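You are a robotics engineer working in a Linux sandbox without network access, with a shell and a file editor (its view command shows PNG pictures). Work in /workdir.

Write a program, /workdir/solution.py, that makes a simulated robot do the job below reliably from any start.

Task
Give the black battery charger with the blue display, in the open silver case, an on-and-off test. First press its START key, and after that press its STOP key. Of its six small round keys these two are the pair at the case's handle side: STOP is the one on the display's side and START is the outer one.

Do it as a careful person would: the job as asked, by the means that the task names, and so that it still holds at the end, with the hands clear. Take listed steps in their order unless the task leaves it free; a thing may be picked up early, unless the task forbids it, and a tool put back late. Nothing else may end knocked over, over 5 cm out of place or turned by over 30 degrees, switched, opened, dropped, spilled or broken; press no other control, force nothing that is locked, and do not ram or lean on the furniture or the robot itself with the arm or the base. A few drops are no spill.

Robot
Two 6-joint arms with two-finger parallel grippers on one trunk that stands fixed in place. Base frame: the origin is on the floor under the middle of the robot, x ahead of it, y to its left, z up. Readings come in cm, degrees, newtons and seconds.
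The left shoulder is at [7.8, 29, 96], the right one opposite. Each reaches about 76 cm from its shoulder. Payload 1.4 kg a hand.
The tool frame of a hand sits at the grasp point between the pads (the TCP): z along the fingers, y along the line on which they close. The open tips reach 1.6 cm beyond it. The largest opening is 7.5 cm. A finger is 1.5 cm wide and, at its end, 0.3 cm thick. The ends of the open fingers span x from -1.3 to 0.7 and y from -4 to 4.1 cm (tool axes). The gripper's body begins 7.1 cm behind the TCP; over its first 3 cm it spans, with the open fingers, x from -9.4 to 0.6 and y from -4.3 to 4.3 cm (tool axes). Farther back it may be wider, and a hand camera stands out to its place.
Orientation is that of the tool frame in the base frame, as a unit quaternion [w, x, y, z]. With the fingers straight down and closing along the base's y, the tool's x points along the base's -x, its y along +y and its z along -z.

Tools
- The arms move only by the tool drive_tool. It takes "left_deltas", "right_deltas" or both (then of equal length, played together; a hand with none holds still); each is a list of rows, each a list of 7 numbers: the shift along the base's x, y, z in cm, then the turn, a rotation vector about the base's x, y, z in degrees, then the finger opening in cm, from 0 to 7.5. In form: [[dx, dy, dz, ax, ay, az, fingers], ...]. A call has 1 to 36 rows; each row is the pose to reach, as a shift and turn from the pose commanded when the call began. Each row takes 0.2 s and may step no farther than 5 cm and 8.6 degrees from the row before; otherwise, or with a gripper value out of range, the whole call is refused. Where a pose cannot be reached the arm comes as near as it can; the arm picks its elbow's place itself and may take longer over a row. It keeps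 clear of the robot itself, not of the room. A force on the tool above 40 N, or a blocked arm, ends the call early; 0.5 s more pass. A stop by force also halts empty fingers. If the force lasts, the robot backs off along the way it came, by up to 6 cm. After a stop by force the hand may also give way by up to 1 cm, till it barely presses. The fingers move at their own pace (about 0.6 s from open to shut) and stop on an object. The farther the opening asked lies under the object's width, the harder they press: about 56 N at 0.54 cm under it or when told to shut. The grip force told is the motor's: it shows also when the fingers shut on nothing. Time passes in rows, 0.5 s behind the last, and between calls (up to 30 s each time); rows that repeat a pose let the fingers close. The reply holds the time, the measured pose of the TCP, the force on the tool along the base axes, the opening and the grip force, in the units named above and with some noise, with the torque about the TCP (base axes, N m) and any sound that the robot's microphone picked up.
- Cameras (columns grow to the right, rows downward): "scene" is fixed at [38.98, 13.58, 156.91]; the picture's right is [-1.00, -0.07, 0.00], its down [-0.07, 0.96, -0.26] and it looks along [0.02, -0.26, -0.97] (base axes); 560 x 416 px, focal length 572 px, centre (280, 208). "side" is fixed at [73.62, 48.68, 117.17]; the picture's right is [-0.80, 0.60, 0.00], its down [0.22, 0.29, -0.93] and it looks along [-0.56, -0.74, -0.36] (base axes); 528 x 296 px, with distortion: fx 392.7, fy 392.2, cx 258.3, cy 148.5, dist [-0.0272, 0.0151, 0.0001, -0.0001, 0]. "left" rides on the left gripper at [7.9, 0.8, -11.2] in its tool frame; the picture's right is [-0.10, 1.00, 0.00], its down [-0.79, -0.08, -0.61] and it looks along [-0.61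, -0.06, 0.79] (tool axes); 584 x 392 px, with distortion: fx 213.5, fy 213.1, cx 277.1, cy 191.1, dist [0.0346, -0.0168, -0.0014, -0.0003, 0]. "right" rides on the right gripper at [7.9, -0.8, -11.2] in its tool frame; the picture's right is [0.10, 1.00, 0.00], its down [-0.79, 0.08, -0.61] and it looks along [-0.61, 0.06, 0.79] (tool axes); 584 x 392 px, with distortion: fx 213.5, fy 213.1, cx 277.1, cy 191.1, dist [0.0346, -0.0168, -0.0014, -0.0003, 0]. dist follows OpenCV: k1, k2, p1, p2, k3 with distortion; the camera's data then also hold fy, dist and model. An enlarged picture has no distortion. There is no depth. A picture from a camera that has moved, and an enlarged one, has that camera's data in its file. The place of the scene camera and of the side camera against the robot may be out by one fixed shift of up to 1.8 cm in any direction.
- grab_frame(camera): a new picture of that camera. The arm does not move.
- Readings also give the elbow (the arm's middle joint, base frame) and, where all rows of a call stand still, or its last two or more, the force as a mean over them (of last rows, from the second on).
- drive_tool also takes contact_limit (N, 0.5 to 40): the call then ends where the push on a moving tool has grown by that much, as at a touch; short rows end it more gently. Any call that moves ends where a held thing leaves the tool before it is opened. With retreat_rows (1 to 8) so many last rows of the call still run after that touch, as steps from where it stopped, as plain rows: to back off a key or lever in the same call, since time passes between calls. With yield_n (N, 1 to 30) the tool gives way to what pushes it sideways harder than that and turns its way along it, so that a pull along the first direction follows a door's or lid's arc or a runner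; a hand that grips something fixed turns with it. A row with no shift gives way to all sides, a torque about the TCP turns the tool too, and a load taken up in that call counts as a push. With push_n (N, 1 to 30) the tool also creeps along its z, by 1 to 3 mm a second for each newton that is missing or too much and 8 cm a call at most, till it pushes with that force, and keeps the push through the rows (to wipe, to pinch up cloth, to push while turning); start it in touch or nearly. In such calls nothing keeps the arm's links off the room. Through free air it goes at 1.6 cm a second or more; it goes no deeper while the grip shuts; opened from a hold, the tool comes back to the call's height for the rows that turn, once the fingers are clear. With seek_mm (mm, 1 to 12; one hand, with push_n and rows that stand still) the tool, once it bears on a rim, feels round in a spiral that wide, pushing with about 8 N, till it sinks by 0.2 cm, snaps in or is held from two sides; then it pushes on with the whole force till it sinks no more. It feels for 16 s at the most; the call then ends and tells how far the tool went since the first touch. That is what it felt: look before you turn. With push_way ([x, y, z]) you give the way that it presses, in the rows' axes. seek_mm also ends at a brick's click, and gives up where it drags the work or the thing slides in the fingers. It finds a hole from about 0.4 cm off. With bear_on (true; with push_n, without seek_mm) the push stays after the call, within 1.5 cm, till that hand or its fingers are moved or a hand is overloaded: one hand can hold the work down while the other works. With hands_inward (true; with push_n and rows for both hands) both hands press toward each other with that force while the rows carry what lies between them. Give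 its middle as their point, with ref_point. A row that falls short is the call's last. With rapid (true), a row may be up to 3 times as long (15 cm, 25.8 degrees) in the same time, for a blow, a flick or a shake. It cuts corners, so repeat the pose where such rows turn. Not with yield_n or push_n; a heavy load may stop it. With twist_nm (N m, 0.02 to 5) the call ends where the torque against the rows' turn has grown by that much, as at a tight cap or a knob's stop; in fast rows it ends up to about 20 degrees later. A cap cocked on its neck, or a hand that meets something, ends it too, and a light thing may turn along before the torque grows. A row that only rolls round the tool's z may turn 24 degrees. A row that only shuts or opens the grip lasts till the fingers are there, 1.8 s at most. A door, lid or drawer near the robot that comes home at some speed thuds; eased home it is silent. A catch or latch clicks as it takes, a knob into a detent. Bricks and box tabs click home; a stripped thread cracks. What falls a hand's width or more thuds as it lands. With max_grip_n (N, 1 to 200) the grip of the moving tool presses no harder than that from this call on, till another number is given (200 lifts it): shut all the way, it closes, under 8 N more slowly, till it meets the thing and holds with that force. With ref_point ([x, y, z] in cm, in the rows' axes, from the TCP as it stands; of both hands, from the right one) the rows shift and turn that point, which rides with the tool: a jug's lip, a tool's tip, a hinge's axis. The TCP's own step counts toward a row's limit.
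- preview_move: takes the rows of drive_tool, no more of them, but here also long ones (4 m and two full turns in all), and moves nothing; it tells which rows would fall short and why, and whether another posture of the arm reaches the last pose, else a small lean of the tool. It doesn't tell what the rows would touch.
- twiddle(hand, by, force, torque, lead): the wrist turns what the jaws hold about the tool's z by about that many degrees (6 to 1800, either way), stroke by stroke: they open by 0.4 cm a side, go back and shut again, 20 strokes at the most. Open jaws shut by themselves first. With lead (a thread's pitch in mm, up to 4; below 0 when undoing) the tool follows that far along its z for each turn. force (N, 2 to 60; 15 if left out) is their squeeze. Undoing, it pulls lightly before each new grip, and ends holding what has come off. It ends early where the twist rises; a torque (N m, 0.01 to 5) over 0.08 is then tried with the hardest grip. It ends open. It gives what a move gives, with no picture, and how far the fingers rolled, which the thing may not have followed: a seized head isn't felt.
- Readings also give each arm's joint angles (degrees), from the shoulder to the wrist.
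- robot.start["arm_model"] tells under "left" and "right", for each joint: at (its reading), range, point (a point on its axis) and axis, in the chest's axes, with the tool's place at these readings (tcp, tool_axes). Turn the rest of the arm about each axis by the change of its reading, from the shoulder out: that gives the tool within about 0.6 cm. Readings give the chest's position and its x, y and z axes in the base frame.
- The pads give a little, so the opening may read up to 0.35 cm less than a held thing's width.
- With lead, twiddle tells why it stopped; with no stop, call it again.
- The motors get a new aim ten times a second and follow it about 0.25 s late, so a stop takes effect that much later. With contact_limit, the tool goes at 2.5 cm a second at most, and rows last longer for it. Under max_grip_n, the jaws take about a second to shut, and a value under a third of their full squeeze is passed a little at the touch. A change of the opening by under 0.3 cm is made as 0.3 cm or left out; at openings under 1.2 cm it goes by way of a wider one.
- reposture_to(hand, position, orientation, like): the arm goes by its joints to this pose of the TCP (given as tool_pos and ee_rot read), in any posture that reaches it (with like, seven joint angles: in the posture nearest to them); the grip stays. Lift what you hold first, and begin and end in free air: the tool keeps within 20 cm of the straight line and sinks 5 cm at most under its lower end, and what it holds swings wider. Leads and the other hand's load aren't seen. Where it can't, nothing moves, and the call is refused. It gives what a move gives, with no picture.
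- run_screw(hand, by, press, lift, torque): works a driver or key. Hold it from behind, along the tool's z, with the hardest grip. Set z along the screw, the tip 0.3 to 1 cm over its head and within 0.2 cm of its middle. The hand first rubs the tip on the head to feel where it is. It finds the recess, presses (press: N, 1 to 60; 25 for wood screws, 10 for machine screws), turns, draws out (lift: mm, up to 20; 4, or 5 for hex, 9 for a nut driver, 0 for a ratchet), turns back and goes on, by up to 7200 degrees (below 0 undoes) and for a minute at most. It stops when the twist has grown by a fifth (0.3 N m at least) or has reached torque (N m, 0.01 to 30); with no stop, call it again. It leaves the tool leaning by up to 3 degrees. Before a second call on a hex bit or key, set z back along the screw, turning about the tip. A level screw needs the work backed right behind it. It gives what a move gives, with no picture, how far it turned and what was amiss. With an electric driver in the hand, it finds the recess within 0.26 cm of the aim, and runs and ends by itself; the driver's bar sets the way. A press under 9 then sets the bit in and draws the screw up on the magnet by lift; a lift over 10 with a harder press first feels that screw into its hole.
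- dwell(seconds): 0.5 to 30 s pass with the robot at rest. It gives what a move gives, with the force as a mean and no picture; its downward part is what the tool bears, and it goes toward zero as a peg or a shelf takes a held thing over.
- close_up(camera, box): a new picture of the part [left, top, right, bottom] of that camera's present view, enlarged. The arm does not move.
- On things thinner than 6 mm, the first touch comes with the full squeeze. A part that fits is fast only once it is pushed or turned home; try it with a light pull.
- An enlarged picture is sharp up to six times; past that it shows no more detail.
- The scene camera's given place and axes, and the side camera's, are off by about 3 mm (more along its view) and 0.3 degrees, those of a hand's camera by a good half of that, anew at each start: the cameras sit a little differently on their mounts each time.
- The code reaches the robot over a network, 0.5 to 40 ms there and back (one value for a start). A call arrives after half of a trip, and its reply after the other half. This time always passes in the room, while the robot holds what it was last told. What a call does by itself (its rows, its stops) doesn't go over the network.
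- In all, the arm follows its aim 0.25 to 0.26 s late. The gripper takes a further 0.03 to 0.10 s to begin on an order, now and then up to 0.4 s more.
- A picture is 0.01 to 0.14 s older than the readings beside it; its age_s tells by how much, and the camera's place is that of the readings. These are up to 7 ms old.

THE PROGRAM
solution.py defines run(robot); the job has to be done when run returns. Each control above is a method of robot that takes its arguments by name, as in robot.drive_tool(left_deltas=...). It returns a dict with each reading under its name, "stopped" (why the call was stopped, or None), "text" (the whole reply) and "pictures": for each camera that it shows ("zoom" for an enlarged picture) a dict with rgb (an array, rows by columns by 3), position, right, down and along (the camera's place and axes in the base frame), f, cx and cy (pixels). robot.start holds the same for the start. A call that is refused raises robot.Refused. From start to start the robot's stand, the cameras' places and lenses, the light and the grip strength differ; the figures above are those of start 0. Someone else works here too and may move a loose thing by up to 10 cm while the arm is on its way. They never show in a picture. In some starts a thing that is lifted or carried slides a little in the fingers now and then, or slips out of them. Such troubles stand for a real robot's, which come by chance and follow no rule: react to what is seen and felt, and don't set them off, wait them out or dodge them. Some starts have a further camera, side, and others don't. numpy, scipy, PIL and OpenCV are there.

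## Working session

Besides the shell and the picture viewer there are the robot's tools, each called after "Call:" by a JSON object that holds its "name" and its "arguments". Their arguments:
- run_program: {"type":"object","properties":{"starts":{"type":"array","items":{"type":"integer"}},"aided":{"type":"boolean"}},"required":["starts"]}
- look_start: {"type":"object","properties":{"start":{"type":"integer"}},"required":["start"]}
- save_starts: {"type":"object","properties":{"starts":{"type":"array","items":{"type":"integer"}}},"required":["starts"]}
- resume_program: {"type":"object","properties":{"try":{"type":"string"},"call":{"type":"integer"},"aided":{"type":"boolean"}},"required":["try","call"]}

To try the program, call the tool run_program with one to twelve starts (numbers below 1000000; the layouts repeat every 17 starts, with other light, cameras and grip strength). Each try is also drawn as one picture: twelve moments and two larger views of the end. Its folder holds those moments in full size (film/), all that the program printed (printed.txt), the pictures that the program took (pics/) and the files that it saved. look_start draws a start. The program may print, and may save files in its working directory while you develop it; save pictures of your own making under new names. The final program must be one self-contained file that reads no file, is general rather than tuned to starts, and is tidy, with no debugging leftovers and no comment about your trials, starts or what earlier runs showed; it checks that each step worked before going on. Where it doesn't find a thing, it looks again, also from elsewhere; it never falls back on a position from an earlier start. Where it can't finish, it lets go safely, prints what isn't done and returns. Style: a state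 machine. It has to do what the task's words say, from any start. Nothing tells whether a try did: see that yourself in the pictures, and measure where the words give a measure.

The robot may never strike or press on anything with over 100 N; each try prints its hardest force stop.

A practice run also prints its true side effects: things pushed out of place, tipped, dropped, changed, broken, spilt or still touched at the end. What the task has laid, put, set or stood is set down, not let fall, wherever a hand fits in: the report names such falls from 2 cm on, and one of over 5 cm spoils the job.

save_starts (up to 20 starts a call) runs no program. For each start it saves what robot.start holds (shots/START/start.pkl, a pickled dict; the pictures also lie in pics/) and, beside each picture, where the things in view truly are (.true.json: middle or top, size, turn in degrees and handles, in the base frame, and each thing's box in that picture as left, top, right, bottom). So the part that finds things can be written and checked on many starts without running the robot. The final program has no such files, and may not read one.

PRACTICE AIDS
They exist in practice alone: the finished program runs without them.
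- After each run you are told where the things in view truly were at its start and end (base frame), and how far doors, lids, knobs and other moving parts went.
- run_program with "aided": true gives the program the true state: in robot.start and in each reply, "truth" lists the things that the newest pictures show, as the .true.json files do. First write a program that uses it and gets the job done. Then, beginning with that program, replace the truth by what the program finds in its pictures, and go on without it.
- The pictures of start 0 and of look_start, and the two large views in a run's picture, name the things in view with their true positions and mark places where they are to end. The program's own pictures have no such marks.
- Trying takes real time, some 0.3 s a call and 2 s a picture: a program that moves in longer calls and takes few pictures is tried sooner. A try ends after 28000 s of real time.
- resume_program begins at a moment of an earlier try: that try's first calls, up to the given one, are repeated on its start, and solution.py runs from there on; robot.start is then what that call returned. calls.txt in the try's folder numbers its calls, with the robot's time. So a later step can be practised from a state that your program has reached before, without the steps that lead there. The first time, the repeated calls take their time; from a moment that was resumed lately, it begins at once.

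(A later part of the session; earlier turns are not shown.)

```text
truly, at the end (base frame, cm): start key middle [61.9, -1.9, 80.2], slid to -0.0 (shut 0.0, open 0.2); stop key middle [61.9, 0.1, 80.2], slid to -0.0 (shut 0.0, open 0.2); right case latch middle [52.4, -14.8, 78.5], turned to 146.0 degrees (shut 0.0, open 146.0); ribbon balance board middle [57.7, -13.5, 77.7], turned -90.0 degrees; case handle middle [51.9, 0.0, 76.6], turned to 33.0 degrees (shut 33.0, open 165.0); case divider middle [65.0, -15.4, 78.5], turned -90.0 degrees; case divider middle [65.0, -14.1, 78.6], turned -90.0 degrees; case divider middle [65.1, -12.9, 78.7], turned -90.0 degrees; carton lid middle [67.9, -19.6, 82.7], turned to -0.0 degrees (shut 0.0, open 130.0); case divider middle [65.1, -11.6, 78.8], turned -90.0 degrees; charge lead middle [62.6, -7.2, 76.7]; charge plug middle [60.9, -4.3, 75.7], turned 169.0 degrees; battery carton middle [67.9, -19.4, 78.8], turned -90.0 degrees; plus key middle [65.0, -1.9, 80.2], slid to -0.0 (shut 0.0, open 0.2); minus key middle [65.0, 0.1, 80.2], slid to -0.0 (shut 0.0, open 0.2); left case latch middle [52.4, 14.6, 78.5], turned to 146.0 degrees (shut 0.0, open 146.0)
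truly, parts that move: start key slides from 0 (shut) to 2 (open) mm: -0 at the start, -0 to 1.5 on the way, -0 at the end; stop key slides from 0 (shut) to 2 (open) mm: -0 at the start, -0 to 1.5 on the way, -0 at the end; right case latch turns from 0 (shut) to 146 (open) degrees: 146 at the start, 146 to 146 on the way, 146 at the end; case handle turns from 33 (shut) to 165 (open) degrees: 33 at the start, 33 to 33 on the way, 33 at the end; carton lid turns from 0 (shut) to 130 (open) degrees: -0 at the start, -0 to -0 on the way, -0 at the end; left case latch turns from 0 (shut) to 146 (open) degrees: 146 at the start, 146 to 146 on the way, 146 at the end; plus key slides from 0 (shut) to 2 (open) mm: -0 at the start, -0 to -0 on the way, -0 at the end; minus key slides from 0 (shut) to 2 (open) mm: -0 at the start, -0 to -0 on the way, -0 at the end
Done: START and then STOP were pressed, and the display answered to both.

start 111: the program ran to its end; ended at 44 s after 37 calls; force stops 0; side effects: none; picture: runs/018_start111/film.png
truly, at the start (base frame, cm): start key middle [51.9, -2.0, 80.2], slid to -0.0 (shut 0.0, open 0.2); stop key middle [51.9, 0.0, 80.2], slid to -0.0 (shut 0.0, open 0.2); right case latch middle [42.4, -14.8, 78.5], turned to 146.0 degrees (shut 0.0, open 146.0); left case latch middle [42.4, 14.6, 78.5], turned to 146.0 degrees (shut 0.0, open 146.0); case handle middle [41.9, 0.0, 76.6], turned to 33.0 degrees (shut 33.0, open 165.0); ribbon balance board middle [47.7, -13.5, 77.7], turned -90.0 degrees; charge plug middle [50.9, -4.3, 75.7], turned 154.0 degrees; charge lead middle [52.6, -7.2, 76.7]; case divider middle [55.1, -11.6, 78.8], turned -90.0 degrees; case divider middle [55.0, -12.9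, 78.7], turned -90.0 degrees; case divider middle [55.0, -14.1, 78.6], turned -90.0 degrees; plus key middle [55.0, -2.0, 80.2], slid to -0.0 (shut 0.0, open 0.2); case divider middle [55.0, -15.4, 78.5], turned -90.0 degrees; minus key middle [55.0, 0.0, 80.2], slid to -0.0 (shut 0.0, open 0.2); carton lid middle [57.8, -19.6, 82.7], turned to -0.0 degrees (shut 0.0, open 130.0); battery charger middle [55.4, 6.7, 78.2], turned -90.0 degrees
truly, at the end (base frame, cm): start key middle [51.9, -2.0, 80.2], slid to -0.0 (shut 0.0, open 0.2); stop key middle [51.9, 0.0, 80.2], slid to -0.0 (shut 0.0, open 0.2); right case latch middle [42.4, -14.8, 78.5], turned to 146.0 degrees (shut 0.0, open 146.0); case handle middle [41.9, 0.0, 76.6], turned to 33.0 degrees (shut 33.0, open 165.0); ribbon balance board middle [47.7, -13.5, 77.7], turned -90.0 degrees; left case latch middle [42.4, 14.6, 78.5], turned to 146.0 degrees (shut 0.0, open 146.0); charge plug middle [50.9, -4.3, 75.7], turned 169.0 degrees; charge lead middle [52.6, -7.2, 76.7]; case divider middle [55.1, -11.6, 78.8], turned -90.0 degrees; case divider middle [55.0, -12.9, 78.7], turned -90.0 degrees; plus key middle [55.0, -2.0, 80.2], slid to -0.0 (shut 0.0, open 0.2); case divider middle [55.0, -14.1, 78.6], turned -90.0 degrees; case divider middle [55.0, -15.4, 78.5], turned -90.0 degrees; minus key middle [55.0, 0.0, 80.2], slid to -0.0 (shut 0.0, open 0.2); carton lid middle [57.8, -19.6, 82.7], turned to -0.0 degrees (shut 0.0, open 130.0); cell count key middle [58.1, -2.0, 80.2], slid to -0.0 (shut 0.0, open 0.2)
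truly, parts that move: start key slides from 0 (shut) to 2 (open) mm: -0 at the start, -0 to 1.5 on the way, -0 at the end; stop key slides from 0 (shut) to 2 (open) mm: -0 at the start, -0 to 1.5 on the way, -0 at the end; right case latch turns from 0 (shut) to 146 (open) degrees: 146 at the start, 146 to 146 on the way, 146 at the end; left case latch turns from 0 (shut) to 146 (open) degrees: 146 at the start, 146 to 146 on the way, 146 at the end; case handle turns from 33 (shut) to 165 (open) degrees: 33 at the start, 33 to 33 on the way, 33 at the end; plus key slides from 0 (shut) to 2 (open) mm: -0 at the start, -0 to -0 on the way, -0 at the end; minus key slides from 0 (shut) to 2 (open) mm: -0 at the start, -0 to -0 on the way, -0 at the end; carton lid turns from 0 (shut) to 130 (open) degrees: -0 at the start, -0 to -0 on the way, -0 at the end
Done: START and then STOP were pressed, and the display answered to both.
```

View /workdir/runs/018_start107/film.png

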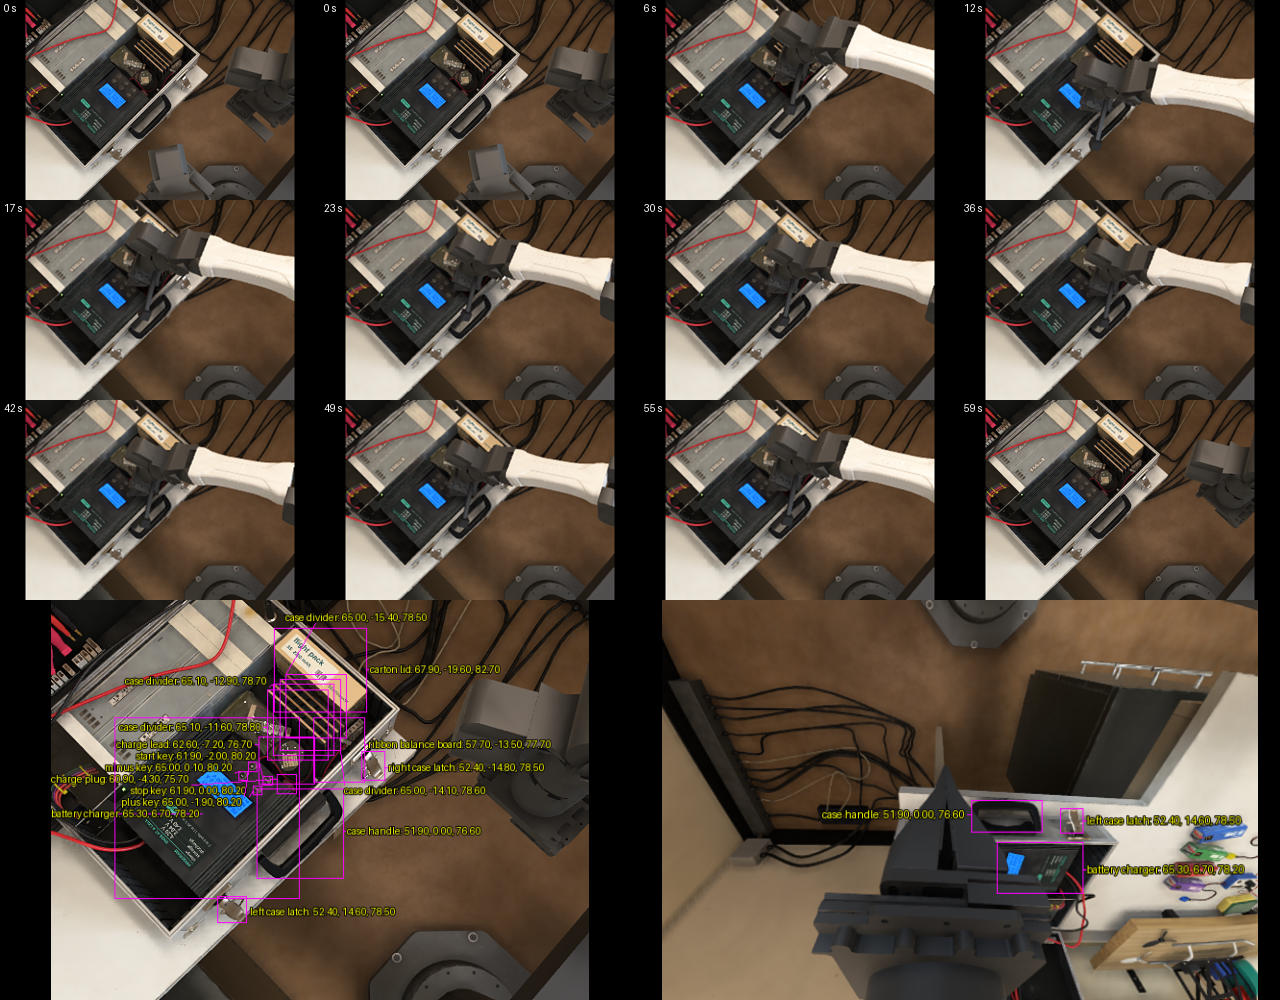

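```bash
cd /workdir && ls runs/018_start107 runs/018_start107/pics | head -80; cat runs/018_start107/calls.txt | cut -c1-220
```

```text
runs/018_start107:
calls.txt
film
film.png
pics
printed.txt
solution.py

runs/018_start107/pics:
000_left.json
000_left.png
000_right.json
000_right.png
000_scene.json
000_scene.png
000_side.json
000_side.png
001_scene.json
001_scene.png
002_zoom.json
002_zoom.png
006_zoom.json
006_zoom.png
011_zoom.json
011_zoom.png
013_zoom.json
013_zoom.png
017_zoom.json
017_zoom.png
019_zoom.json
019_zoom.png
021_zoom.json
021_zoom.png
024_zoom.json
024_zoom.png
027_zoom.json
027_zoom.png
028_zoom.json
028_zoom.png
031_zoom.json
031_zoom.png
033_zoom.json
033_zoom.png
035_zoom.json
035_zoom.png
038_zoom.json
038_zoom.png
040_zoom.json
040_zoom.png
042_zoom.json
042_zoom.png
045_zoom.json
045_zoom.png
047_zoom.json
047_zoom.png
049_zoom.json
049_zoom.png
052_zoom.json
052_zoom.png
055_zoom.json
055_zoom.png
1 0.1 s grab_frame
2 0.1 s close_up
3 2.4 s drive_tool
4 6.5 s drive_tool
5 6.5 s close_up
6 8.4 s drive_tool
7 10.2 s drive_tool
8 11.9 s drive_tool
9 12.0 s close_up
10 13.7 s drive_tool
11 13.7 s close_up
12 15.4 s drive_tool
13 17.1 s drive_tool
14 17.1 s close_up
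15 19.2 s drive_tool
16 19.2 s close_up
17 21.3 s drive_tool
18 21.4 s close_up
19 23.4 s drive_tool
20 23.4 s close_up
21 25.6 s drive_tool
22 27.9 s drive_tool
23 27.9 s close_up
24 28.0 s close_up
25 30.1 s drive_tool
26 30.1 s close_up
27 32.1 s drive_tool
28 32.1 s close_up
29 34.1 s drive_tool
30 34.2 s close_up
31 36.2 s drive_tool
32 36.2 s close_up
33 38.2 s drive_tool
34 38.2 s close_up
35 40.3 s drive_tool
36 40.3 s close_up
37 42.4 s drive_tool
38 42.4 s close_up
39 44.4 s drive_tool
40 44.4 s close_up
41 46.5 s drive_tool
42 46.5 s close_up
43 48.5 s drive_tool
44 48.5 s close_up
45 50.8 s drive_tool
46 53.1 s drive_tool
47 53.1 s close_up
48 55.1 s drive_tool
49 59.2 s drive_tool
```

```bash
cd /workdir && cat > sheet.py <<'EOF'
import sys, glob, os, re, json
import numpy as np, cv2
def strokes(folder):
    calls=[l.split() for l in open(folder+'/calls.txt')]
    names=[c[3] for c in calls]
    zooms=sorted(glob.glob(folder+'/pics/*_zoom.png'))
    zi=[i for i,n in enumerate(names) if n=='close_up']
    assert len(zi)==len(zooms),(folder,len(zi),len(zooms))
    z=dict(zip(zi,zooms))
    out=[]
    for i in range(13,len(names)-3):
        if names[i:i+4]==['close_up','drive_tool','drive_tool','close_up']:
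            d1=float(calls[i+1][1])-float(calls[i][1]); d2=float(calls[i+2][1])-float(calls[i+1][1])
            if 2.1<d1<2.5 and 2.2<d2<2.6:
                out.append((z[i],z[i+3]))
    return out
rows=[]
for f in sorted(glob.glob(sys.argv[1])):
    s=strokes(f)
    print(f,len(s))
    ims=[cv2.resize(cv2.imread(p),(330,250),interpolation=cv2.INTER_AREA) for pair in s[-2:] for p in pair]
    while len(ims)<4: ims.append(np.zeros((250,330,3),np.uint8))
    r=np.hstack(ims); cv2.putText(r,f.split('_')[-1],(4,16),0,0.55,(0,255,255),2)
    rows.append(r)
for k in range(0,len(rows),6):
    cv2.imwrite(f'sheet_{k//6}.png',np.vstack(rows[k:k+6]))
EOF
python3 sheet.py 'runs/018_start*'
```

```text
runs/018_start100 2
runs/018_start101 2
runs/018_start102 2
runs/018_start103 2
runs/018_start104 2
runs/018_start105 2
runs/018_start106 2
runs/018_start107 2
runs/018_start108 2
runs/018_start109 2
runs/018_start110 2
runs/018_start111 2
```

View /workdir/sheet_0.png

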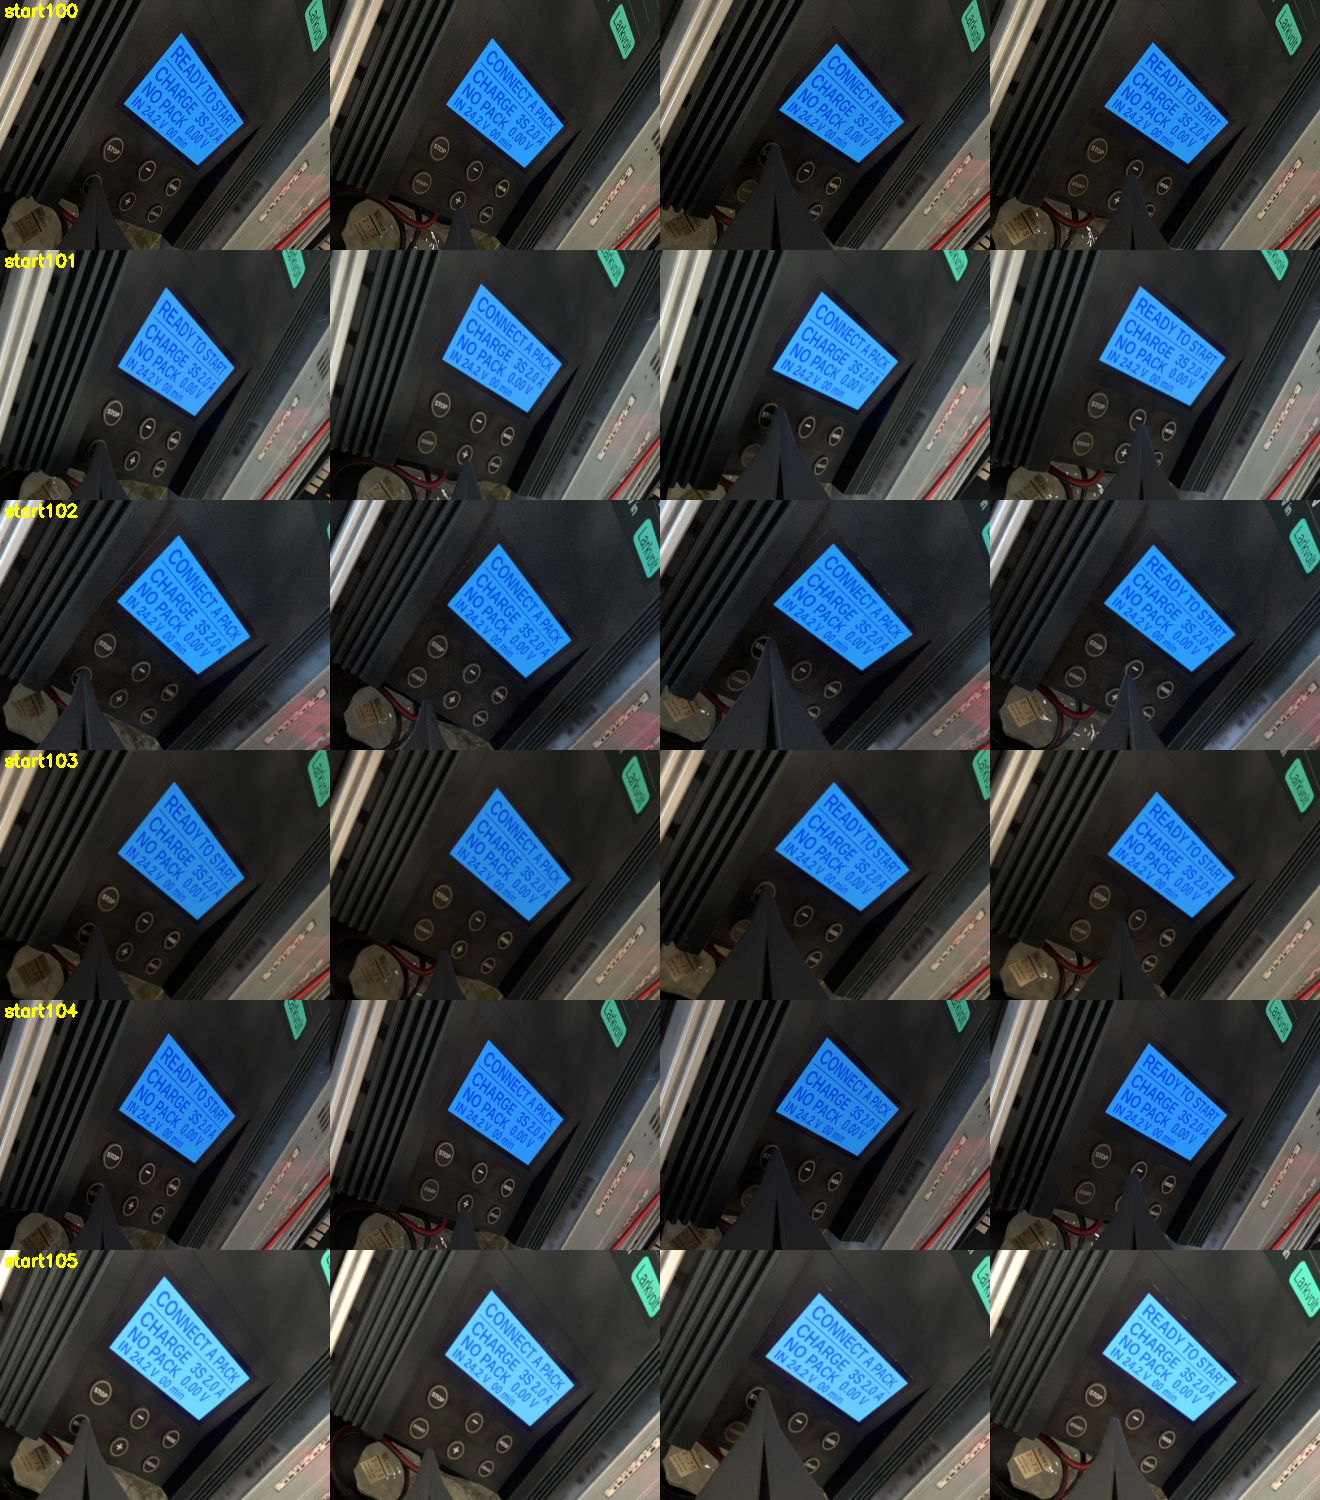

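View /workdir/sheet_1.png

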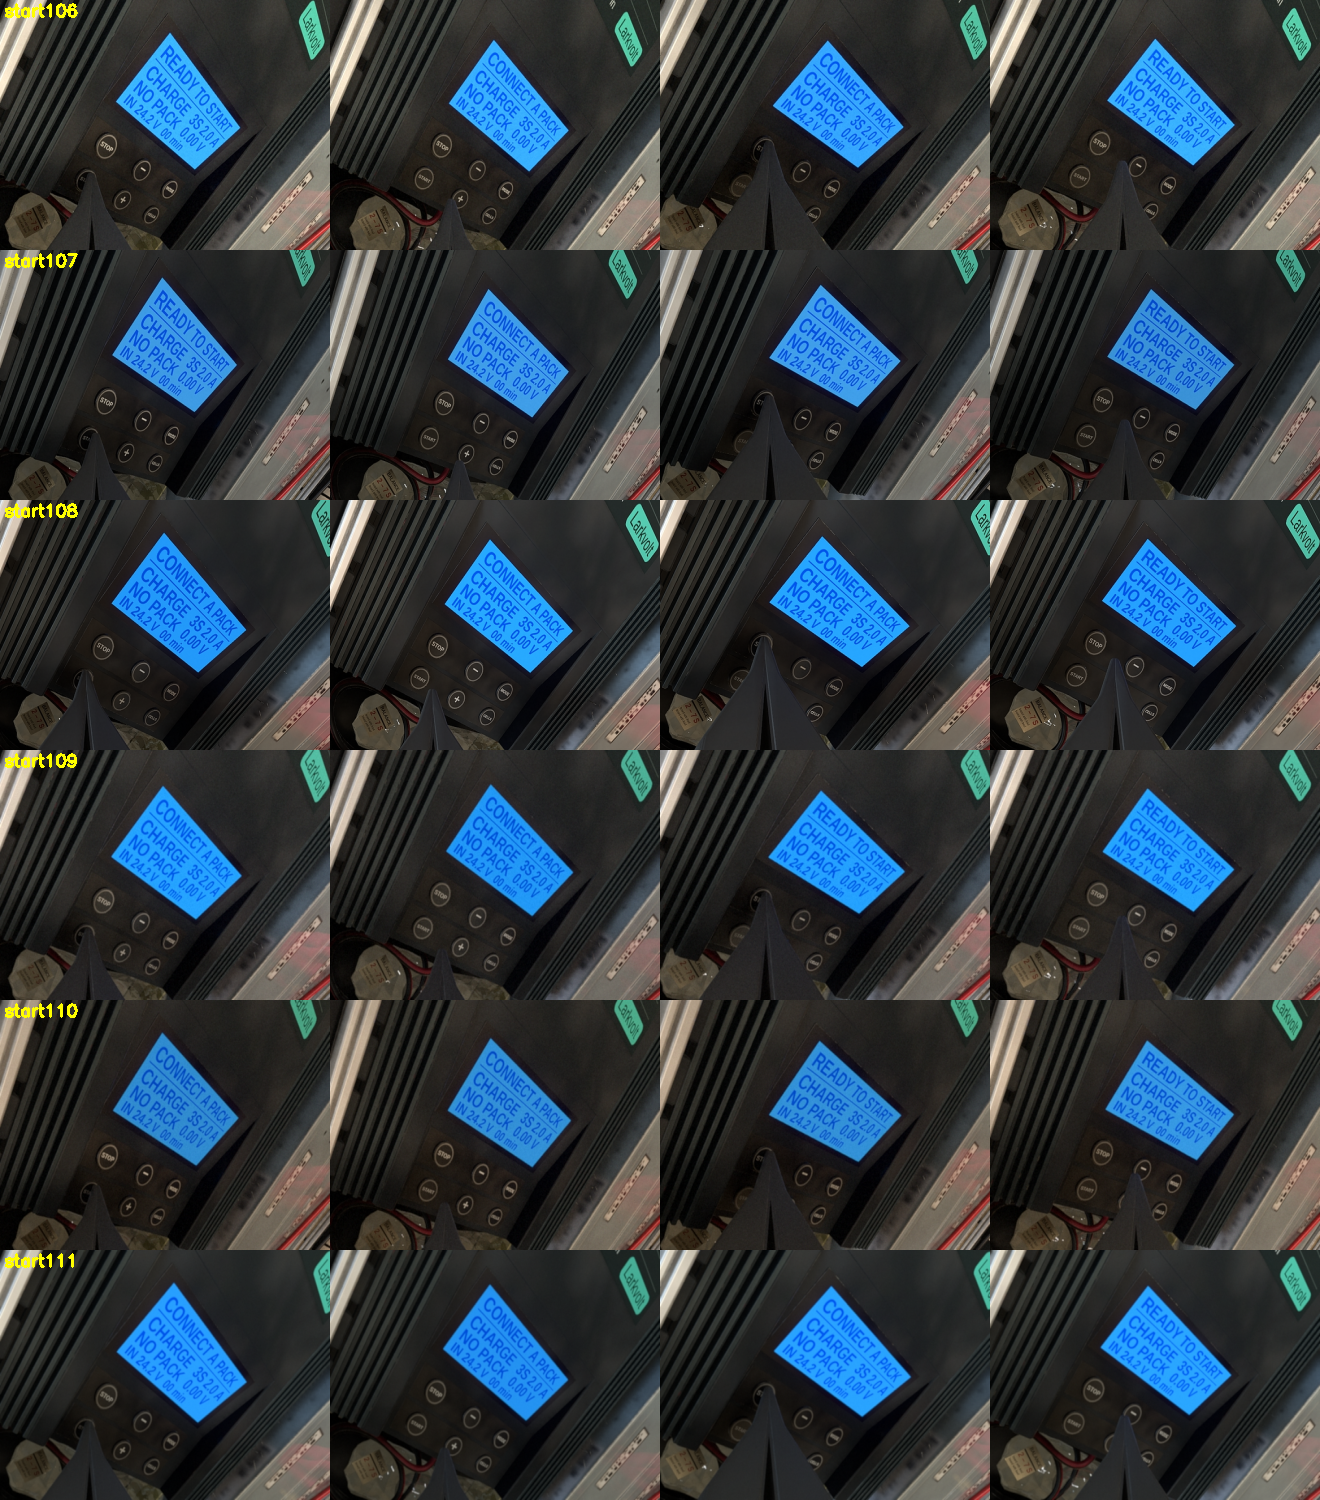

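Call:
{"name": "run_program", "arguments": {"starts": [2718,31415,48271,77003,123457,250001,386912,499979,612345,740022,865431,999983]}}

```text
start 2718: the program ran to its end; ended at 47 s after 38 calls; force stops 0; side effects: none; picture: runs/019_start2718/film.png
truly, at the start (base frame, cm): start key middle [56.9, -2.0, 80.2], slid to -0.0 (shut 0.0, open 0.2); stop key middle [56.9, 0.0, 80.2], slid to -0.0 (shut 0.0, open 0.2); left case latch middle [47.4, 14.6, 78.5], turned to 146.0 degrees (shut 0.0, open 146.0); right case latch middle [47.4, -14.8, 78.5], turned to 146.0 degrees (shut 0.0, open 146.0); case handle middle [46.9, 0.0, 76.6], turned to 33.0 degrees (shut 33.0, open 165.0); ribbon balance board middle [52.7, -13.5, 77.7], turned -90.0 degrees; battery charger middle [60.3, 6.7, 78.2], turned -90.0 degrees; minus key middle [60.0, 0.1, 80.2], slid to -0.0 (shut 0.0, open 0.2); charge plug middle [55.9, -4.3, 75.7], turned 154.0 degrees; case divider middle [60.0, -14.1, 78.6], turned -90.0 degrees; case divider middle [60.1, -12.9, 78.7], turned -90.0 degrees; case divider middle [60.1, -11.6, 78.8], turned -90.0 degrees; case divider middle [60.0, -15.4, 78.5], turned -90.0 degrees; charge lead middle [57.6, -7.2, 76.7]; plus key middle [60.0, -1.9, 80.2], slid to -0.0 (shut 0.0, open 0.2); carton lid middle [62.9, -19.6, 82.7], turned to -0.0 degrees (shut 0.0, open 130.0)
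truly, at the end (base frame, cm): start key middle [56.9, -1.9, 80.2], slid to -0.0 (shut 0.0, open 0.2); stop key middle [56.9, 0.1, 80.2], slid to -0.0 (shut 0.0, open 0.2); right case latch middle [47.4, -14.8, 78.5], turned to 146.0 degrees (shut 0.0, open 146.0); left case latch middle [47.4, 14.6, 78.5], turned to 146.0 degrees (shut 0.0, open 146.0); case handle middle [46.9, 0.0, 76.6], turned to 33.0 degrees (shut 33.0, open 165.0); ribbon balance board middle [52.7, -13.5, 77.7], turned -90.0 degrees; charge plug middle [55.9, -4.3, 75.7], turned 156.0 degrees; case divider middle [60.0, -14.1, 78.6], turned -90.0 degrees; case divider middle [60.1, -12.9, 78.7], turned -90.0 degrees; case divider middle [60.1, -11.6, 78.8], turned -90.0 degrees; case divider middle [60.0, -15.4, 78.5], turned -90.0 degrees; charge lead middle [57.6, -7.2, 76.7]; carton lid middle [62.9, -19.6, 82.7], turned to -0.0 degrees (shut 0.0, open 130.0); plus key middle [60.0, -1.9, 80.2], slid to -0.0 (shut 0.0, open 0.2); minus key middle [60.0, 0.1, 80.2], slid to -0.0 (shut 0.0, open 0.2); battery carton middle [62.9, -19.4, 78.8], turned -90.0 degrees
truly, parts that move: start key slides from 0 (shut) to 2 (open) mm: -0 at the start, -0 to 1.5 on the way, -0 at the end; stop key slides from 0 (shut) to 2 (open) mm: -0 at the start, -0 to 1.5 on the way, -0 at the end; left case latch turns from 0 (shut) to 146 (open) degrees: 146 at the start, 146 to 146 on the way, 146 at the end; right case latch turns from 0 (shut) to 146 (open) degrees: 146 at the start, 146 to 146 on the way, 146 at the end; case handle turns from 33 (shut) to 165 (open) degrees: 33 at the start, 33 to 33 on the way, 33 at the end; minus key slides from 0 (shut) to 2 (open) mm: -0 at the start, -0 to -0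 on the way, -0 at the end; plus key slides from 0 (shut) to 2 (open) mm: -0 at the start, -0 to -0 on the way, -0 at the end; carton lid turns from 0 (shut) to 130 (open) degrees: -0 at the start, -0 to -0 on the way, -0 at the end
Done: START and then STOP were pressed, and the display answered to both.

start 31415: the program ran to its end; ended at 51 s after 40 calls; force stops 0; side effects: none; picture: runs/019_start31415/film.png
truly, at the start (base frame, cm): start key middle [61.9, -2.0, 80.2], slid to -0.0 (shut 0.0, open 0.2); stop key middle [61.9, 0.0, 80.2], slid to -0.0 (shut 0.0, open 0.2); right case latch middle [52.4, -14.8, 78.5], turned to 146.0 degrees (shut 0.0, open 146.0); left case latch middle [52.4, 14.6, 78.5], turned to 146.0 degrees (shut 0.0, open 146.0); case handle middle [51.9, 0.0, 76.6], turned to 33.0 degrees (shut 33.0, open 165.0); ribbon balance board middle [57.7, -13.5, 77.7], turned -90.0 degrees; case divider middle [65.0, -15.4, 78.5], turned -90.0 degrees; case divider middle [65.0, -14.1, 78.6], turned -90.0 degrees; case divider middle [65.1, -12.9, 78.7], turned -90.0 degrees; case divider middle [65.1, -11.6, 78.8], turned -90.0 degrees; carton lid middle [67.9, -19.6, 82.7], turned to -0.0 degrees (shut 0.0, open 130.0); charge lead middle [62.6, -7.2, 76.7]; charge plug middle [60.9, -4.3, 75.7], turned 154.0 degrees; battery carton middle [67.9, -19.4, 78.8], turned -90.0 degrees; plus key middle [65.0, -1.9, 80.2], slid to -0.0 (shut 0.0, open 0.2); battery charger middle [65.3, 6.7, 78.2], turned -90.0 degrees
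truly, at the end (base frame, cm): start key middle [61.9, -1.9, 80.2], slid to -0.0 (shut 0.0, open 0.2); stop key middle [61.9, 0.1, 80.2], slid to -0.0 (shut 0.0, open 0.2); right case latch middle [52.4, -14.8, 78.5], turned to 146.0 degrees (shut 0.0, open 146.0); ribbon balance board middle [57.7, -13.5, 77.7], turned -90.0 degrees; left case latch middle [52.4, 14.6, 78.5], turned to 146.0 degrees (shut 0.0, open 146.0); case handle middle [51.9, 0.0, 76.6], turned to 33.0 degrees (shut 33.0, open 165.0); case divider middle [65.0, -15.4, 78.5], turned -90.0 degrees; case divider middle [65.0, -14.1, 78.6], turned -90.0 degrees; case divider middle [65.1, -12.9, 78.7], turned -90.0 degrees; case divider middle [65.1, -11.6, 78.8], turned -90.0 degrees; carton lid middle [67.9, -19.6, 82.7], turned to -0.0 degrees (shut 0.0, open 130.0); charge lead middle [62.6, -7.2, 76.7]; charge plug middle [60.9, -4.3, 75.7], turned 169.0 degrees; battery carton middle [67.9, -19.4, 78.8], turned -90.0 degrees; plus key middle [65.0, -1.9, 80.2], slid to -0.0 (shut 0.0, open 0.2); minus key middle [65.0, 0.1, 80.2], slid to -0.0 (shut 0.0, open 0.2)
truly, parts that move: start key slides from 0 (shut) to 2 (open) mm: -0 at the start, -0 to 1.5 on the way, -0 at the end; stop key slides from 0 (shut) to 2 (open) mm: -0 at the start, -0 to 1.5 on the way, -0 at the end; right case latch turns from 0 (shut) to 146 (open) degrees: 146 at the start, 146 to 146 on the way, 146 at the end; left case latch turns from 0 (shut) to 146 (open) degrees: 146 at the start, 146 to 146 on the way, 146 at the end; case handle turns from 33 (shut) to 165 (open) degrees: 33 at the start, 33 to 33 on the way, 33 at the end; carton lid turns from 0 (shut) to 130 (open) degrees: -0 at the start,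 -0 to -0 on the way, -0 at the end; plus key slides from 0 (shut) to 2 (open) mm: -0 at the start, -0 to -0 on the way, -0 at the end; minus key slides from 0 (shut) to 2 (open) mm: -0 at the start, -0 to -0 on the way, -0 at the end
Done: START and then STOP were pressed, and the display answered to both.

start 48271: the program ran to its end; ended at 46 s after 37 calls; force stops 0; side effects: none; picture: runs/019_start48271/film.png
truly, at the start (base frame, cm): start key middle [61.9, -2.0, 80.2], slid to -0.0 (shut 0.0, open 0.2); stop key middle [61.9, 0.0, 80.2], slid to -0.0 (shut 0.0, open 0.2); right case latch middle [52.4, -14.8, 78.5], turned to 146.0 degrees (shut 0.0, open 146.0); left case latch middle [52.4, 14.6, 78.5], turned to 146.0 degrees (shut 0.0, open 146.0); case handle middle [51.9, 0.0, 76.6], turned to 33.0 degrees (shut 33.0, open 165.0); ribbon balance board middle [57.7, -13.5, 77.7], turned -90.0 degrees; charge plug middle [60.9, -4.3, 75.7], turned 154.0 degrees; case divider middle [65.0, -14.1, 78.6], turned -90.0 degrees; case divider middle [65.0, -15.4, 78.5], turned -90.0 degrees; case divider middle [65.0, -12.9, 78.7], turned -90.0 degrees; charge lead middle [62.6, -7.2, 76.7]; case divider middle [65.1, -11.6, 78.8], turned -90.0 degrees; carton lid middle [67.8, -19.6, 82.7], turned to -0.0 degrees (shut 0.0, open 130.0); plus key middle [65.0, -2.0, 80.2], slid to -0.0 (shut 0.0, open 0.2); minus key middle [65.0, 0.0, 80.2], slid to -0.0 (shut 0.0, open 0.2)
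truly, at the end (base frame, cm): start key middle [61.9, -2.0, 80.2], slid to -0.0 (shut 0.0, open 0.2); stop key middle [61.9, 0.0, 80.2], slid to -0.0 (shut 0.0, open 0.2); right case latch middle [52.4, -14.8, 78.5], turned to 146.0 degrees (shut 0.0, open 146.0); case handle middle [51.9, 0.0, 76.6], turned to 33.0 degrees (shut 33.0, open 165.0); left case latch middle [52.4, 14.6, 78.5], turned to 146.0 degrees (shut 0.0, open 146.0); ribbon balance board middle [57.7, -13.5, 77.7], turned -90.0 degrees; charge plug middle [60.9, -4.3, 75.7], turned 155.0 degrees; case divider middle [65.0, -14.1, 78.6], turned -90.0 degrees; case divider middle [65.0, -15.4, 78.5], turned -90.0 degrees; case divider middle [65.0, -12.9, 78.7], turned -90.0 degrees; charge lead middle [62.6, -7.2, 76.7]; case divider middle [65.1, -11.6, 78.8], turned -90.0 degrees; carton lid middle [67.8, -19.6, 82.7], turned to -0.0 degrees (shut 0.0, open 130.0); plus key middle [65.0, -2.0, 80.2], slid to -0.0 (shut 0.0, open 0.2); minus key middle [65.0, 0.0, 80.2], slid to -0.0 (shut 0.0, open 0.2)
truly, parts that move: start key slides from 0 (shut) to 2 (open) mm: -0 at the start, -0 to 1.5 on the way, -0 at the end; stop key slides from 0 (shut) to 2 (open) mm: -0 at the start, -0 to 1.5 on the way, -0 at the end; right case latch turns from 0 (shut) to 146 (open) degrees: 146 at the start, 146 to 146 on the way, 146 at the end; left case latch turns from 0 (shut) to 146 (open) degrees: 146 at the start, 146 to 146 on the way, 146 at the end; case handle turns from 33 (shut) to 165 (open) degrees: 33 at the start, 33 to 33 on the way, 33 at the end; carton lid turns from 0 (shut) to 130 (open) degrees: -0 at the start, -0 to -0 on the way, -0 at the end; plus key slides from 0 (shut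) to 2 (open) mm: -0 at the start, -0 to -0 on the way, -0 at the end; minus key slides from 0 (shut) to 2 (open) mm: -0 at the start, -0 to -0 on the way, -0 at the end
Done: START and then STOP were pressed, and the display answered to both.

start 77003: the program ran to its end; ended at 52 s after 43 calls; force stops 0; side effects: none; picture: runs/019_start77003/film.png
truly, at the start (base frame, cm): start key middle [56.9, -2.0, 80.2], slid to -0.0 (shut 0.0, open 0.2); stop key middle [56.9, 0.0, 80.2], slid to -0.0 (shut 0.0, open 0.2); right case latch middle [47.4, -14.8, 78.5], turned to 146.0 degrees (shut 0.0, open 146.0); left case latch middle [47.4, 14.6, 78.5], turned to 146.0 degrees (shut 0.0, open 146.0); case handle middle [46.9, 0.0, 76.6], turned to 33.0 degrees (shut 33.0, open 165.0); ribbon balance board middle [52.7, -13.5, 77.7], turned -90.0 degrees; charge plug middle [55.9, -4.3, 75.7], turned 154.0 degrees; charge lead middle [57.6, -7.2, 76.7]; case divider middle [60.0, -14.1, 78.6], turned -90.0 degrees; case divider middle [60.1, -12.9, 78.7], turned -90.0 degrees; case divider middle [60.0, -15.4, 78.5], turned -90.0 degrees; case divider middle [60.1, -11.6, 78.8], turned -90.0 degrees; carton lid middle [62.9, -19.6, 82.7], turned to -0.0 degrees (shut 0.0, open 130.0); plus key middle [60.0, -1.9, 80.2], slid to -0.0 (shut 0.0, open 0.2); minus key middle [60.0, 0.1, 80.2], slid to -0.0 (shut 0.0, open 0.2); battery carton middle [62.9, -19.4, 78.8], turned -90.0 degrees
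truly, at the end (base frame, cm): start key middle [56.9, -1.9, 80.2], slid to -0.0 (shut 0.0, open 0.2); stop key middle [56.9, 0.1, 80.2], slid to -0.0 (shut 0.0, open 0.2); right case latch middle [47.4, -14.8, 78.5], turned to 146.0 degrees (shut 0.0, open 146.0); case handle middle [46.9, 0.0, 76.6], turned to 33.0 degrees (shut 33.0, open 165.0); ribbon balance board middle [52.7, -13.5, 77.7], turned -90.0 degrees; left case latch middle [47.4, 14.6, 78.5], turned to 146.0 degrees (shut 0.0, open 146.0); charge plug middle [55.9, -4.3, 75.7], turned 160.0 degrees; charge lead middle [57.6, -7.2, 76.7]; case divider middle [60.0, -14.1, 78.6], turned -90.0 degrees; case divider middle [60.1, -12.9, 78.7], turned -90.0 degrees; case divider middle [60.0, -15.4, 78.5], turned -90.0 degrees; case divider middle [60.1, -11.6, 78.8], turned -90.0 degrees; carton lid middle [62.9, -19.6, 82.7], turned to -0.0 degrees (shut 0.0, open 130.0); plus key middle [60.0, -1.9, 80.2], slid to -0.0 (shut 0.0, open 0.2); minus key middle [60.0, 0.1, 80.2], slid to -0.0 (shut 0.0, open 0.2); battery carton middle [62.9, -19.4, 78.8], turned -90.0 degrees
truly, parts that move: start key slides from 0 (shut) to 2 (open) mm: -0 at the start, -0 to 1.5 on the way, -0 at the end; stop key slides from 0 (shut) to 2 (open) mm: -0 at the start, -0 to 1.5 on the way, -0 at the end; right case latch turns from 0 (shut) to 146 (open) degrees: 146 at the start, 146 to 146 on the way, 146 at the end; left case latch turns from 0 (shut) to 146 (open) degrees: 146 at the start, 146 to 146 on the way, 146 at the end; case handle turns from 33 (shut) to 165 (open) degrees: 33 at the start, 33 to 33 on the way, 33 at the end; carton lid turns from 0 (shut) to 130 (open) degrees: -0 at the start,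 -0 to -0 on the way, -0 at the end; plus key slides from 0 (shut) to 2 (open) mm: -0 at the start, -0 to -0 on the way, -0 at the end; minus key slides from 0 (shut) to 2 (open) mm: -0 at the start, -0 to -0 on the way, -0 at the end
Done: START and then STOP were pressed, and the display answered to both.

start 123457: the program ran to its end; ended at 43 s after 35 calls; force stops 0; side effects: none; picture: runs/019_start123457/film.png
truly, at the start (base frame, cm): start key middle [51.9, -2.0, 80.2], slid to -0.0 (shut 0.0, open 0.2); stop key middle [51.9, 0.0, 80.2], slid to -0.0 (shut 0.0, open 0.2); left case latch middle [42.4, 14.6, 78.5], turned to 146.0 degrees (shut 0.0, open 146.0); right case latch middle [42.4, -14.8, 78.5], turned to 146.0 degrees (shut 0.0, open 146.0); case handle middle [41.9, 0.0, 76.6], turned to 33.0 degrees (shut 33.0, open 165.0); ribbon balance board middle [47.7, -13.5, 77.7], turned -90.0 degrees; battery charger middle [55.4, 6.7, 78.2], turned -90.0 degrees; case divider middle [55.0, -14.1, 78.6], turned -90.0 degrees; case divider middle [55.0, -15.4, 78.5], turned -90.0 degrees; case divider middle [55.0, -12.9, 78.7], turned -90.0 degrees; minus key middle [55.0, 0.0, 80.2], slid to -0.0 (shut 0.0, open 0.2); carton lid middle [57.8, -19.6, 82.7], turned to -0.0 degrees (shut 0.0, open 130.0); case divider middle [55.1, -11.6, 78.8], turned -90.0 degrees; charge lead middle [52.6, -7.2, 76.7]; charge plug middle [50.9, -4.3, 75.7], turned 154.0 degrees; plus key middle [55.0, -2.0, 80.2], slid to -0.0 (shut 0.0, open 0.2)
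truly, at the end (base frame, cm): start key middle [51.9, -2.0, 80.2], slid to -0.0 (shut 0.0, open 0.2); stop key middle [51.9, 0.0, 80.2], slid to -0.0 (shut 0.0, open 0.2); right case latch middle [42.4, -14.8, 78.5], turned to 146.0 degrees (shut 0.0, open 146.0); left case latch middle [42.4, 14.6, 78.5], turned to 146.0 degrees (shut 0.0, open 146.0); ribbon balance board middle [47.7, -13.5, 77.7], turned -90.0 degrees; case handle middle [41.9, 0.0, 76.6], turned to 33.0 degrees (shut 33.0, open 165.0); case divider middle [55.0, -14.1, 78.6], turned -90.0 degrees; case divider middle [55.0, -15.4, 78.5], turned -90.0 degrees; case divider middle [55.0, -12.9, 78.7], turned -90.0 degrees; carton lid middle [57.8, -19.6, 82.7], turned to -0.0 degrees (shut 0.0, open 130.0); case divider middle [55.1, -11.6, 78.8], turned -90.0 degrees; charge lead middle [52.6, -7.2, 76.7]; charge plug middle [50.9, -4.3, 75.7], turned 156.0 degrees; plus key middle [55.0, -2.0, 80.2], slid to -0.0 (shut 0.0, open 0.2); battery carton middle [57.8, -19.4, 78.8], turned -90.0 degrees; minus key middle [55.0, 0.0, 80.2], slid to -0.0 (shut 0.0, open 0.2)
truly, parts that move: start key slides from 0 (shut) to 2 (open) mm: -0 at the start, -0 to 1.5 on the way, -0 at the end; stop key slides from 0 (shut) to 2 (open) mm: -0 at the start, -0 to 1.5 on the way, -0 at the end; left case latch turns from 0 (shut) to 146 (open) degrees: 146 at the start, 146 to 146 on the way, 146 at the end; right case latch turns from 0 (shut) to 146 (open) degrees: 146 at the start, 146 to 146 on the way, 146 at the end; case handle turns from 33 (shut) to 165 (open) degrees: 33 at the start, 33 to 33 on the way, 33 at the end; minus key slides from 0 (shut) to 2 (open) mm: -0 at the start, -0 to -0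 on the way, -0 at the end; carton lid turns from 0 (shut) to 130 (open) degrees: -0 at the start, -0 to -0 on the way, -0 at the end; plus key slides from 0 (shut) to 2 (open) mm: -0 at the start, -0 to -0 on the way, -0 at the end
Done: START and then STOP were pressed, and the display answered to both.

start 250001: the program ran to its end; ended at 50 s after 40 calls; force stops 0; side effects: none; picture: runs/019_start250001/film.png
truly, at the start (base frame, cm): start key middle [61.9, -2.0, 80.2], slid to -0.0 (shut 0.0, open 0.2); stop key middle [61.9, 0.0, 80.2], slid to -0.0 (shut 0.0, open 0.2); left case latch middle [52.4, 14.6, 78.5], turned to 146.0 degrees (shut 0.0, open 146.0); right case latch middle [52.4, -14.8, 78.5], turned to 146.0 degrees (shut 0.0, open 146.0); case handle middle [51.9, 0.0, 76.6], turned to 33.0 degrees (shut 33.0, open 165.0); ribbon balance board middle [57.7, -13.5, 77.7], turned -90.0 degrees; battery charger middle [65.3, 6.7, 78.2], turned -90.0 degrees; minus key middle [65.0, 0.1, 80.2], slid to -0.0 (shut 0.0, open 0.2); plus key middle [65.0, -1.9, 80.2], slid to -0.0 (shut 0.0, open 0.2); charge plug middle [60.9, -4.3, 75.7], turned 154.0 degrees; charge lead middle [62.6, -7.2, 76.7]; case divider middle [65.1, -12.9, 78.7], turned -90.0 degrees; case divider middle [65.0, -14.1, 78.6], turned -90.0 degrees; case divider middle [65.1, -11.6, 78.8], turned -90.0 degrees; case divider middle [65.0, -15.4, 78.5], turned -90.0 degrees; mode key middle [68.1, 0.1, 80.2], slid to -0.0 (shut 0.0, open 0.2)
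truly, at the end (base frame, cm): start key middle [61.9, -2.0, 80.2], slid to -0.0 (shut 0.0, open 0.2); stop key middle [61.9, 0.0, 80.2], slid to -0.0 (shut 0.0, open 0.2); right case latch middle [52.4, -14.8, 78.5], turned to 146.0 degrees (shut 0.0, open 146.0); left case latch middle [52.4, 14.6, 78.5], turned to 146.0 degrees (shut 0.0, open 146.0); case handle middle [51.9, 0.0, 76.6], turned to 33.0 degrees (shut 33.0, open 165.0); ribbon balance board middle [57.7, -13.5, 77.7], turned -90.0 degrees; charge plug middle [60.9, -4.3, 75.7], turned 169.0 degrees; three-cell battery pack middle [57.8, 55.5, 75.4], turned -76.0 degrees; charge lead middle [62.6, -7.2, 76.7]; case divider middle [65.1, -12.9, 78.7], turned -90.0 degrees; case divider middle [65.0, -14.1, 78.6], turned -90.0 degrees; case divider middle [65.1, -11.6, 78.8], turned -90.0 degrees; case divider middle [65.0, -15.4, 78.5], turned -90.0 degrees; plus key middle [65.0, -1.9, 80.2], slid to -0.0 (shut 0.0, open 0.2); carton lid middle [67.9, -19.6, 82.7], turned to -0.0 degrees (shut 0.0, open 130.0); minus key middle [65.0, 0.1, 80.2], slid to -0.0 (shut 0.0, open 0.2)
truly, parts that move: start key slides from 0 (shut) to 2 (open) mm: -0 at the start, -0 to 1.5 on the way, -0 at the end; stop key slides from 0 (shut) to 2 (open) mm: -0 at the start, -0 to 1.5 on the way, -0 at the end; left case latch turns from 0 (shut) to 146 (open) degrees: 146 at the start, 146 to 146 on the way, 146 at the end; right case latch turns from 0 (shut) to 146 (open) degrees: 146 at the start, 146 to 146 on the way, 146 at the end; case handle turns from 33 (shut) to 165 (open) degrees: 33 at the start, 33 to 33 on the way, 33 at the end; minus key slides from 0 (shut) to 2 (open) mm: -0 at the start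, -0 to -0 on the way, -0 at the end; plus key slides from 0 (shut) to 2 (open) mm: -0 at the start, -0 to -0 on the way, -0 at the end; mode key slides from 0 (shut) to 2 (open) mm: -0 at the start, -0 to -0 on the way, -0 at the end
Done: START and then STOP were pressed, and the display answered to both.

start 386912: the program ran to its end; ended at 46 s after 39 calls; force stops 0; side effects: none; picture: runs/019_start386912/film.png
truly, at the start (base frame, cm): start key middle [51.9, -2.0, 80.2], slid to -0.0 (shut 0.0, open 0.2); stop key middle [51.9, 0.0, 80.2], slid to -0.0 (shut 0.0, open 0.2); left case latch middle [42.4, 14.6, 78.5], turned to 146.0 degrees (shut 0.0, open 146.0); right case latch middle [42.4, -14.8, 78.5], turned to 146.0 degrees (shut 0.0, open 146.0); case handle middle [41.9, 0.0, 76.6], turned to 33.0 degrees (shut 33.0, open 165.0); ribbon balance board middle [47.7, -13.5, 77.7], turned -90.0 degrees; charge plug middle [50.9, -4.3, 75.7], turned 154.0 degrees; charge lead middle [52.6, -7.2, 76.7]; case divider middle [55.1, -11.6, 78.8], turned -90.0 degrees; case divider middle [55.1, -12.9, 78.7], turned -90.0 degrees; battery charger middle [55.3, 6.7, 78.2], turned -90.0 degrees; case divider middle [55.0, -14.1, 78.6], turned -90.0 degrees; case divider middle [55.0, -15.4, 78.5], turned -90.0 degrees; plus key middle [55.0, -1.9, 80.2], slid to -0.0 (shut 0.0, open 0.2); carton lid middle [57.9, -19.6, 82.7], turned to -0.0 degrees (shut 0.0, open 130.0); minus key middle [55.0, 0.1, 80.2], slid to -0.0 (shut 0.0, open 0.2)
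truly, at the end (base frame, cm): start key middle [51.9, -1.9, 80.2], slid to -0.0 (shut 0.0, open 0.2); stop key middle [51.9, 0.1, 80.2], slid to -0.0 (shut 0.0, open 0.2); right case latch middle [42.4, -14.8, 78.5], turned to 146.0 degrees (shut 0.0, open 146.0); left case latch middle [42.4, 14.6, 78.5], turned to 146.0 degrees (shut 0.0, open 146.0); case handle middle [41.9, 0.0, 76.6], turned to 33.0 degrees (shut 33.0, open 165.0); ribbon balance board middle [47.7, -13.5, 77.7], turned -90.0 degrees; charge plug middle [50.9, -4.3, 75.7], turned 169.0 degrees; charge lead middle [52.6, -7.2, 76.7]; case divider middle [55.1, -11.6, 78.8], turned -90.0 degrees; case divider middle [55.1, -12.9, 78.7], turned -90.0 degrees; case divider middle [55.0, -14.1, 78.6], turned -90.0 degrees; plus key middle [55.0, -1.9, 80.2], slid to -0.0 (shut 0.0, open 0.2); case divider middle [55.0, -15.4, 78.5], turned -90.0 degrees; minus key middle [55.0, 0.1, 80.2], slid to -0.0 (shut 0.0, open 0.2); carton lid middle [57.9, -19.6, 82.7], turned to -0.0 degrees (shut 0.0, open 130.0); cell count key middle [58.1, -1.9, 80.2], slid to -0.0 (shut 0.0, open 0.2)
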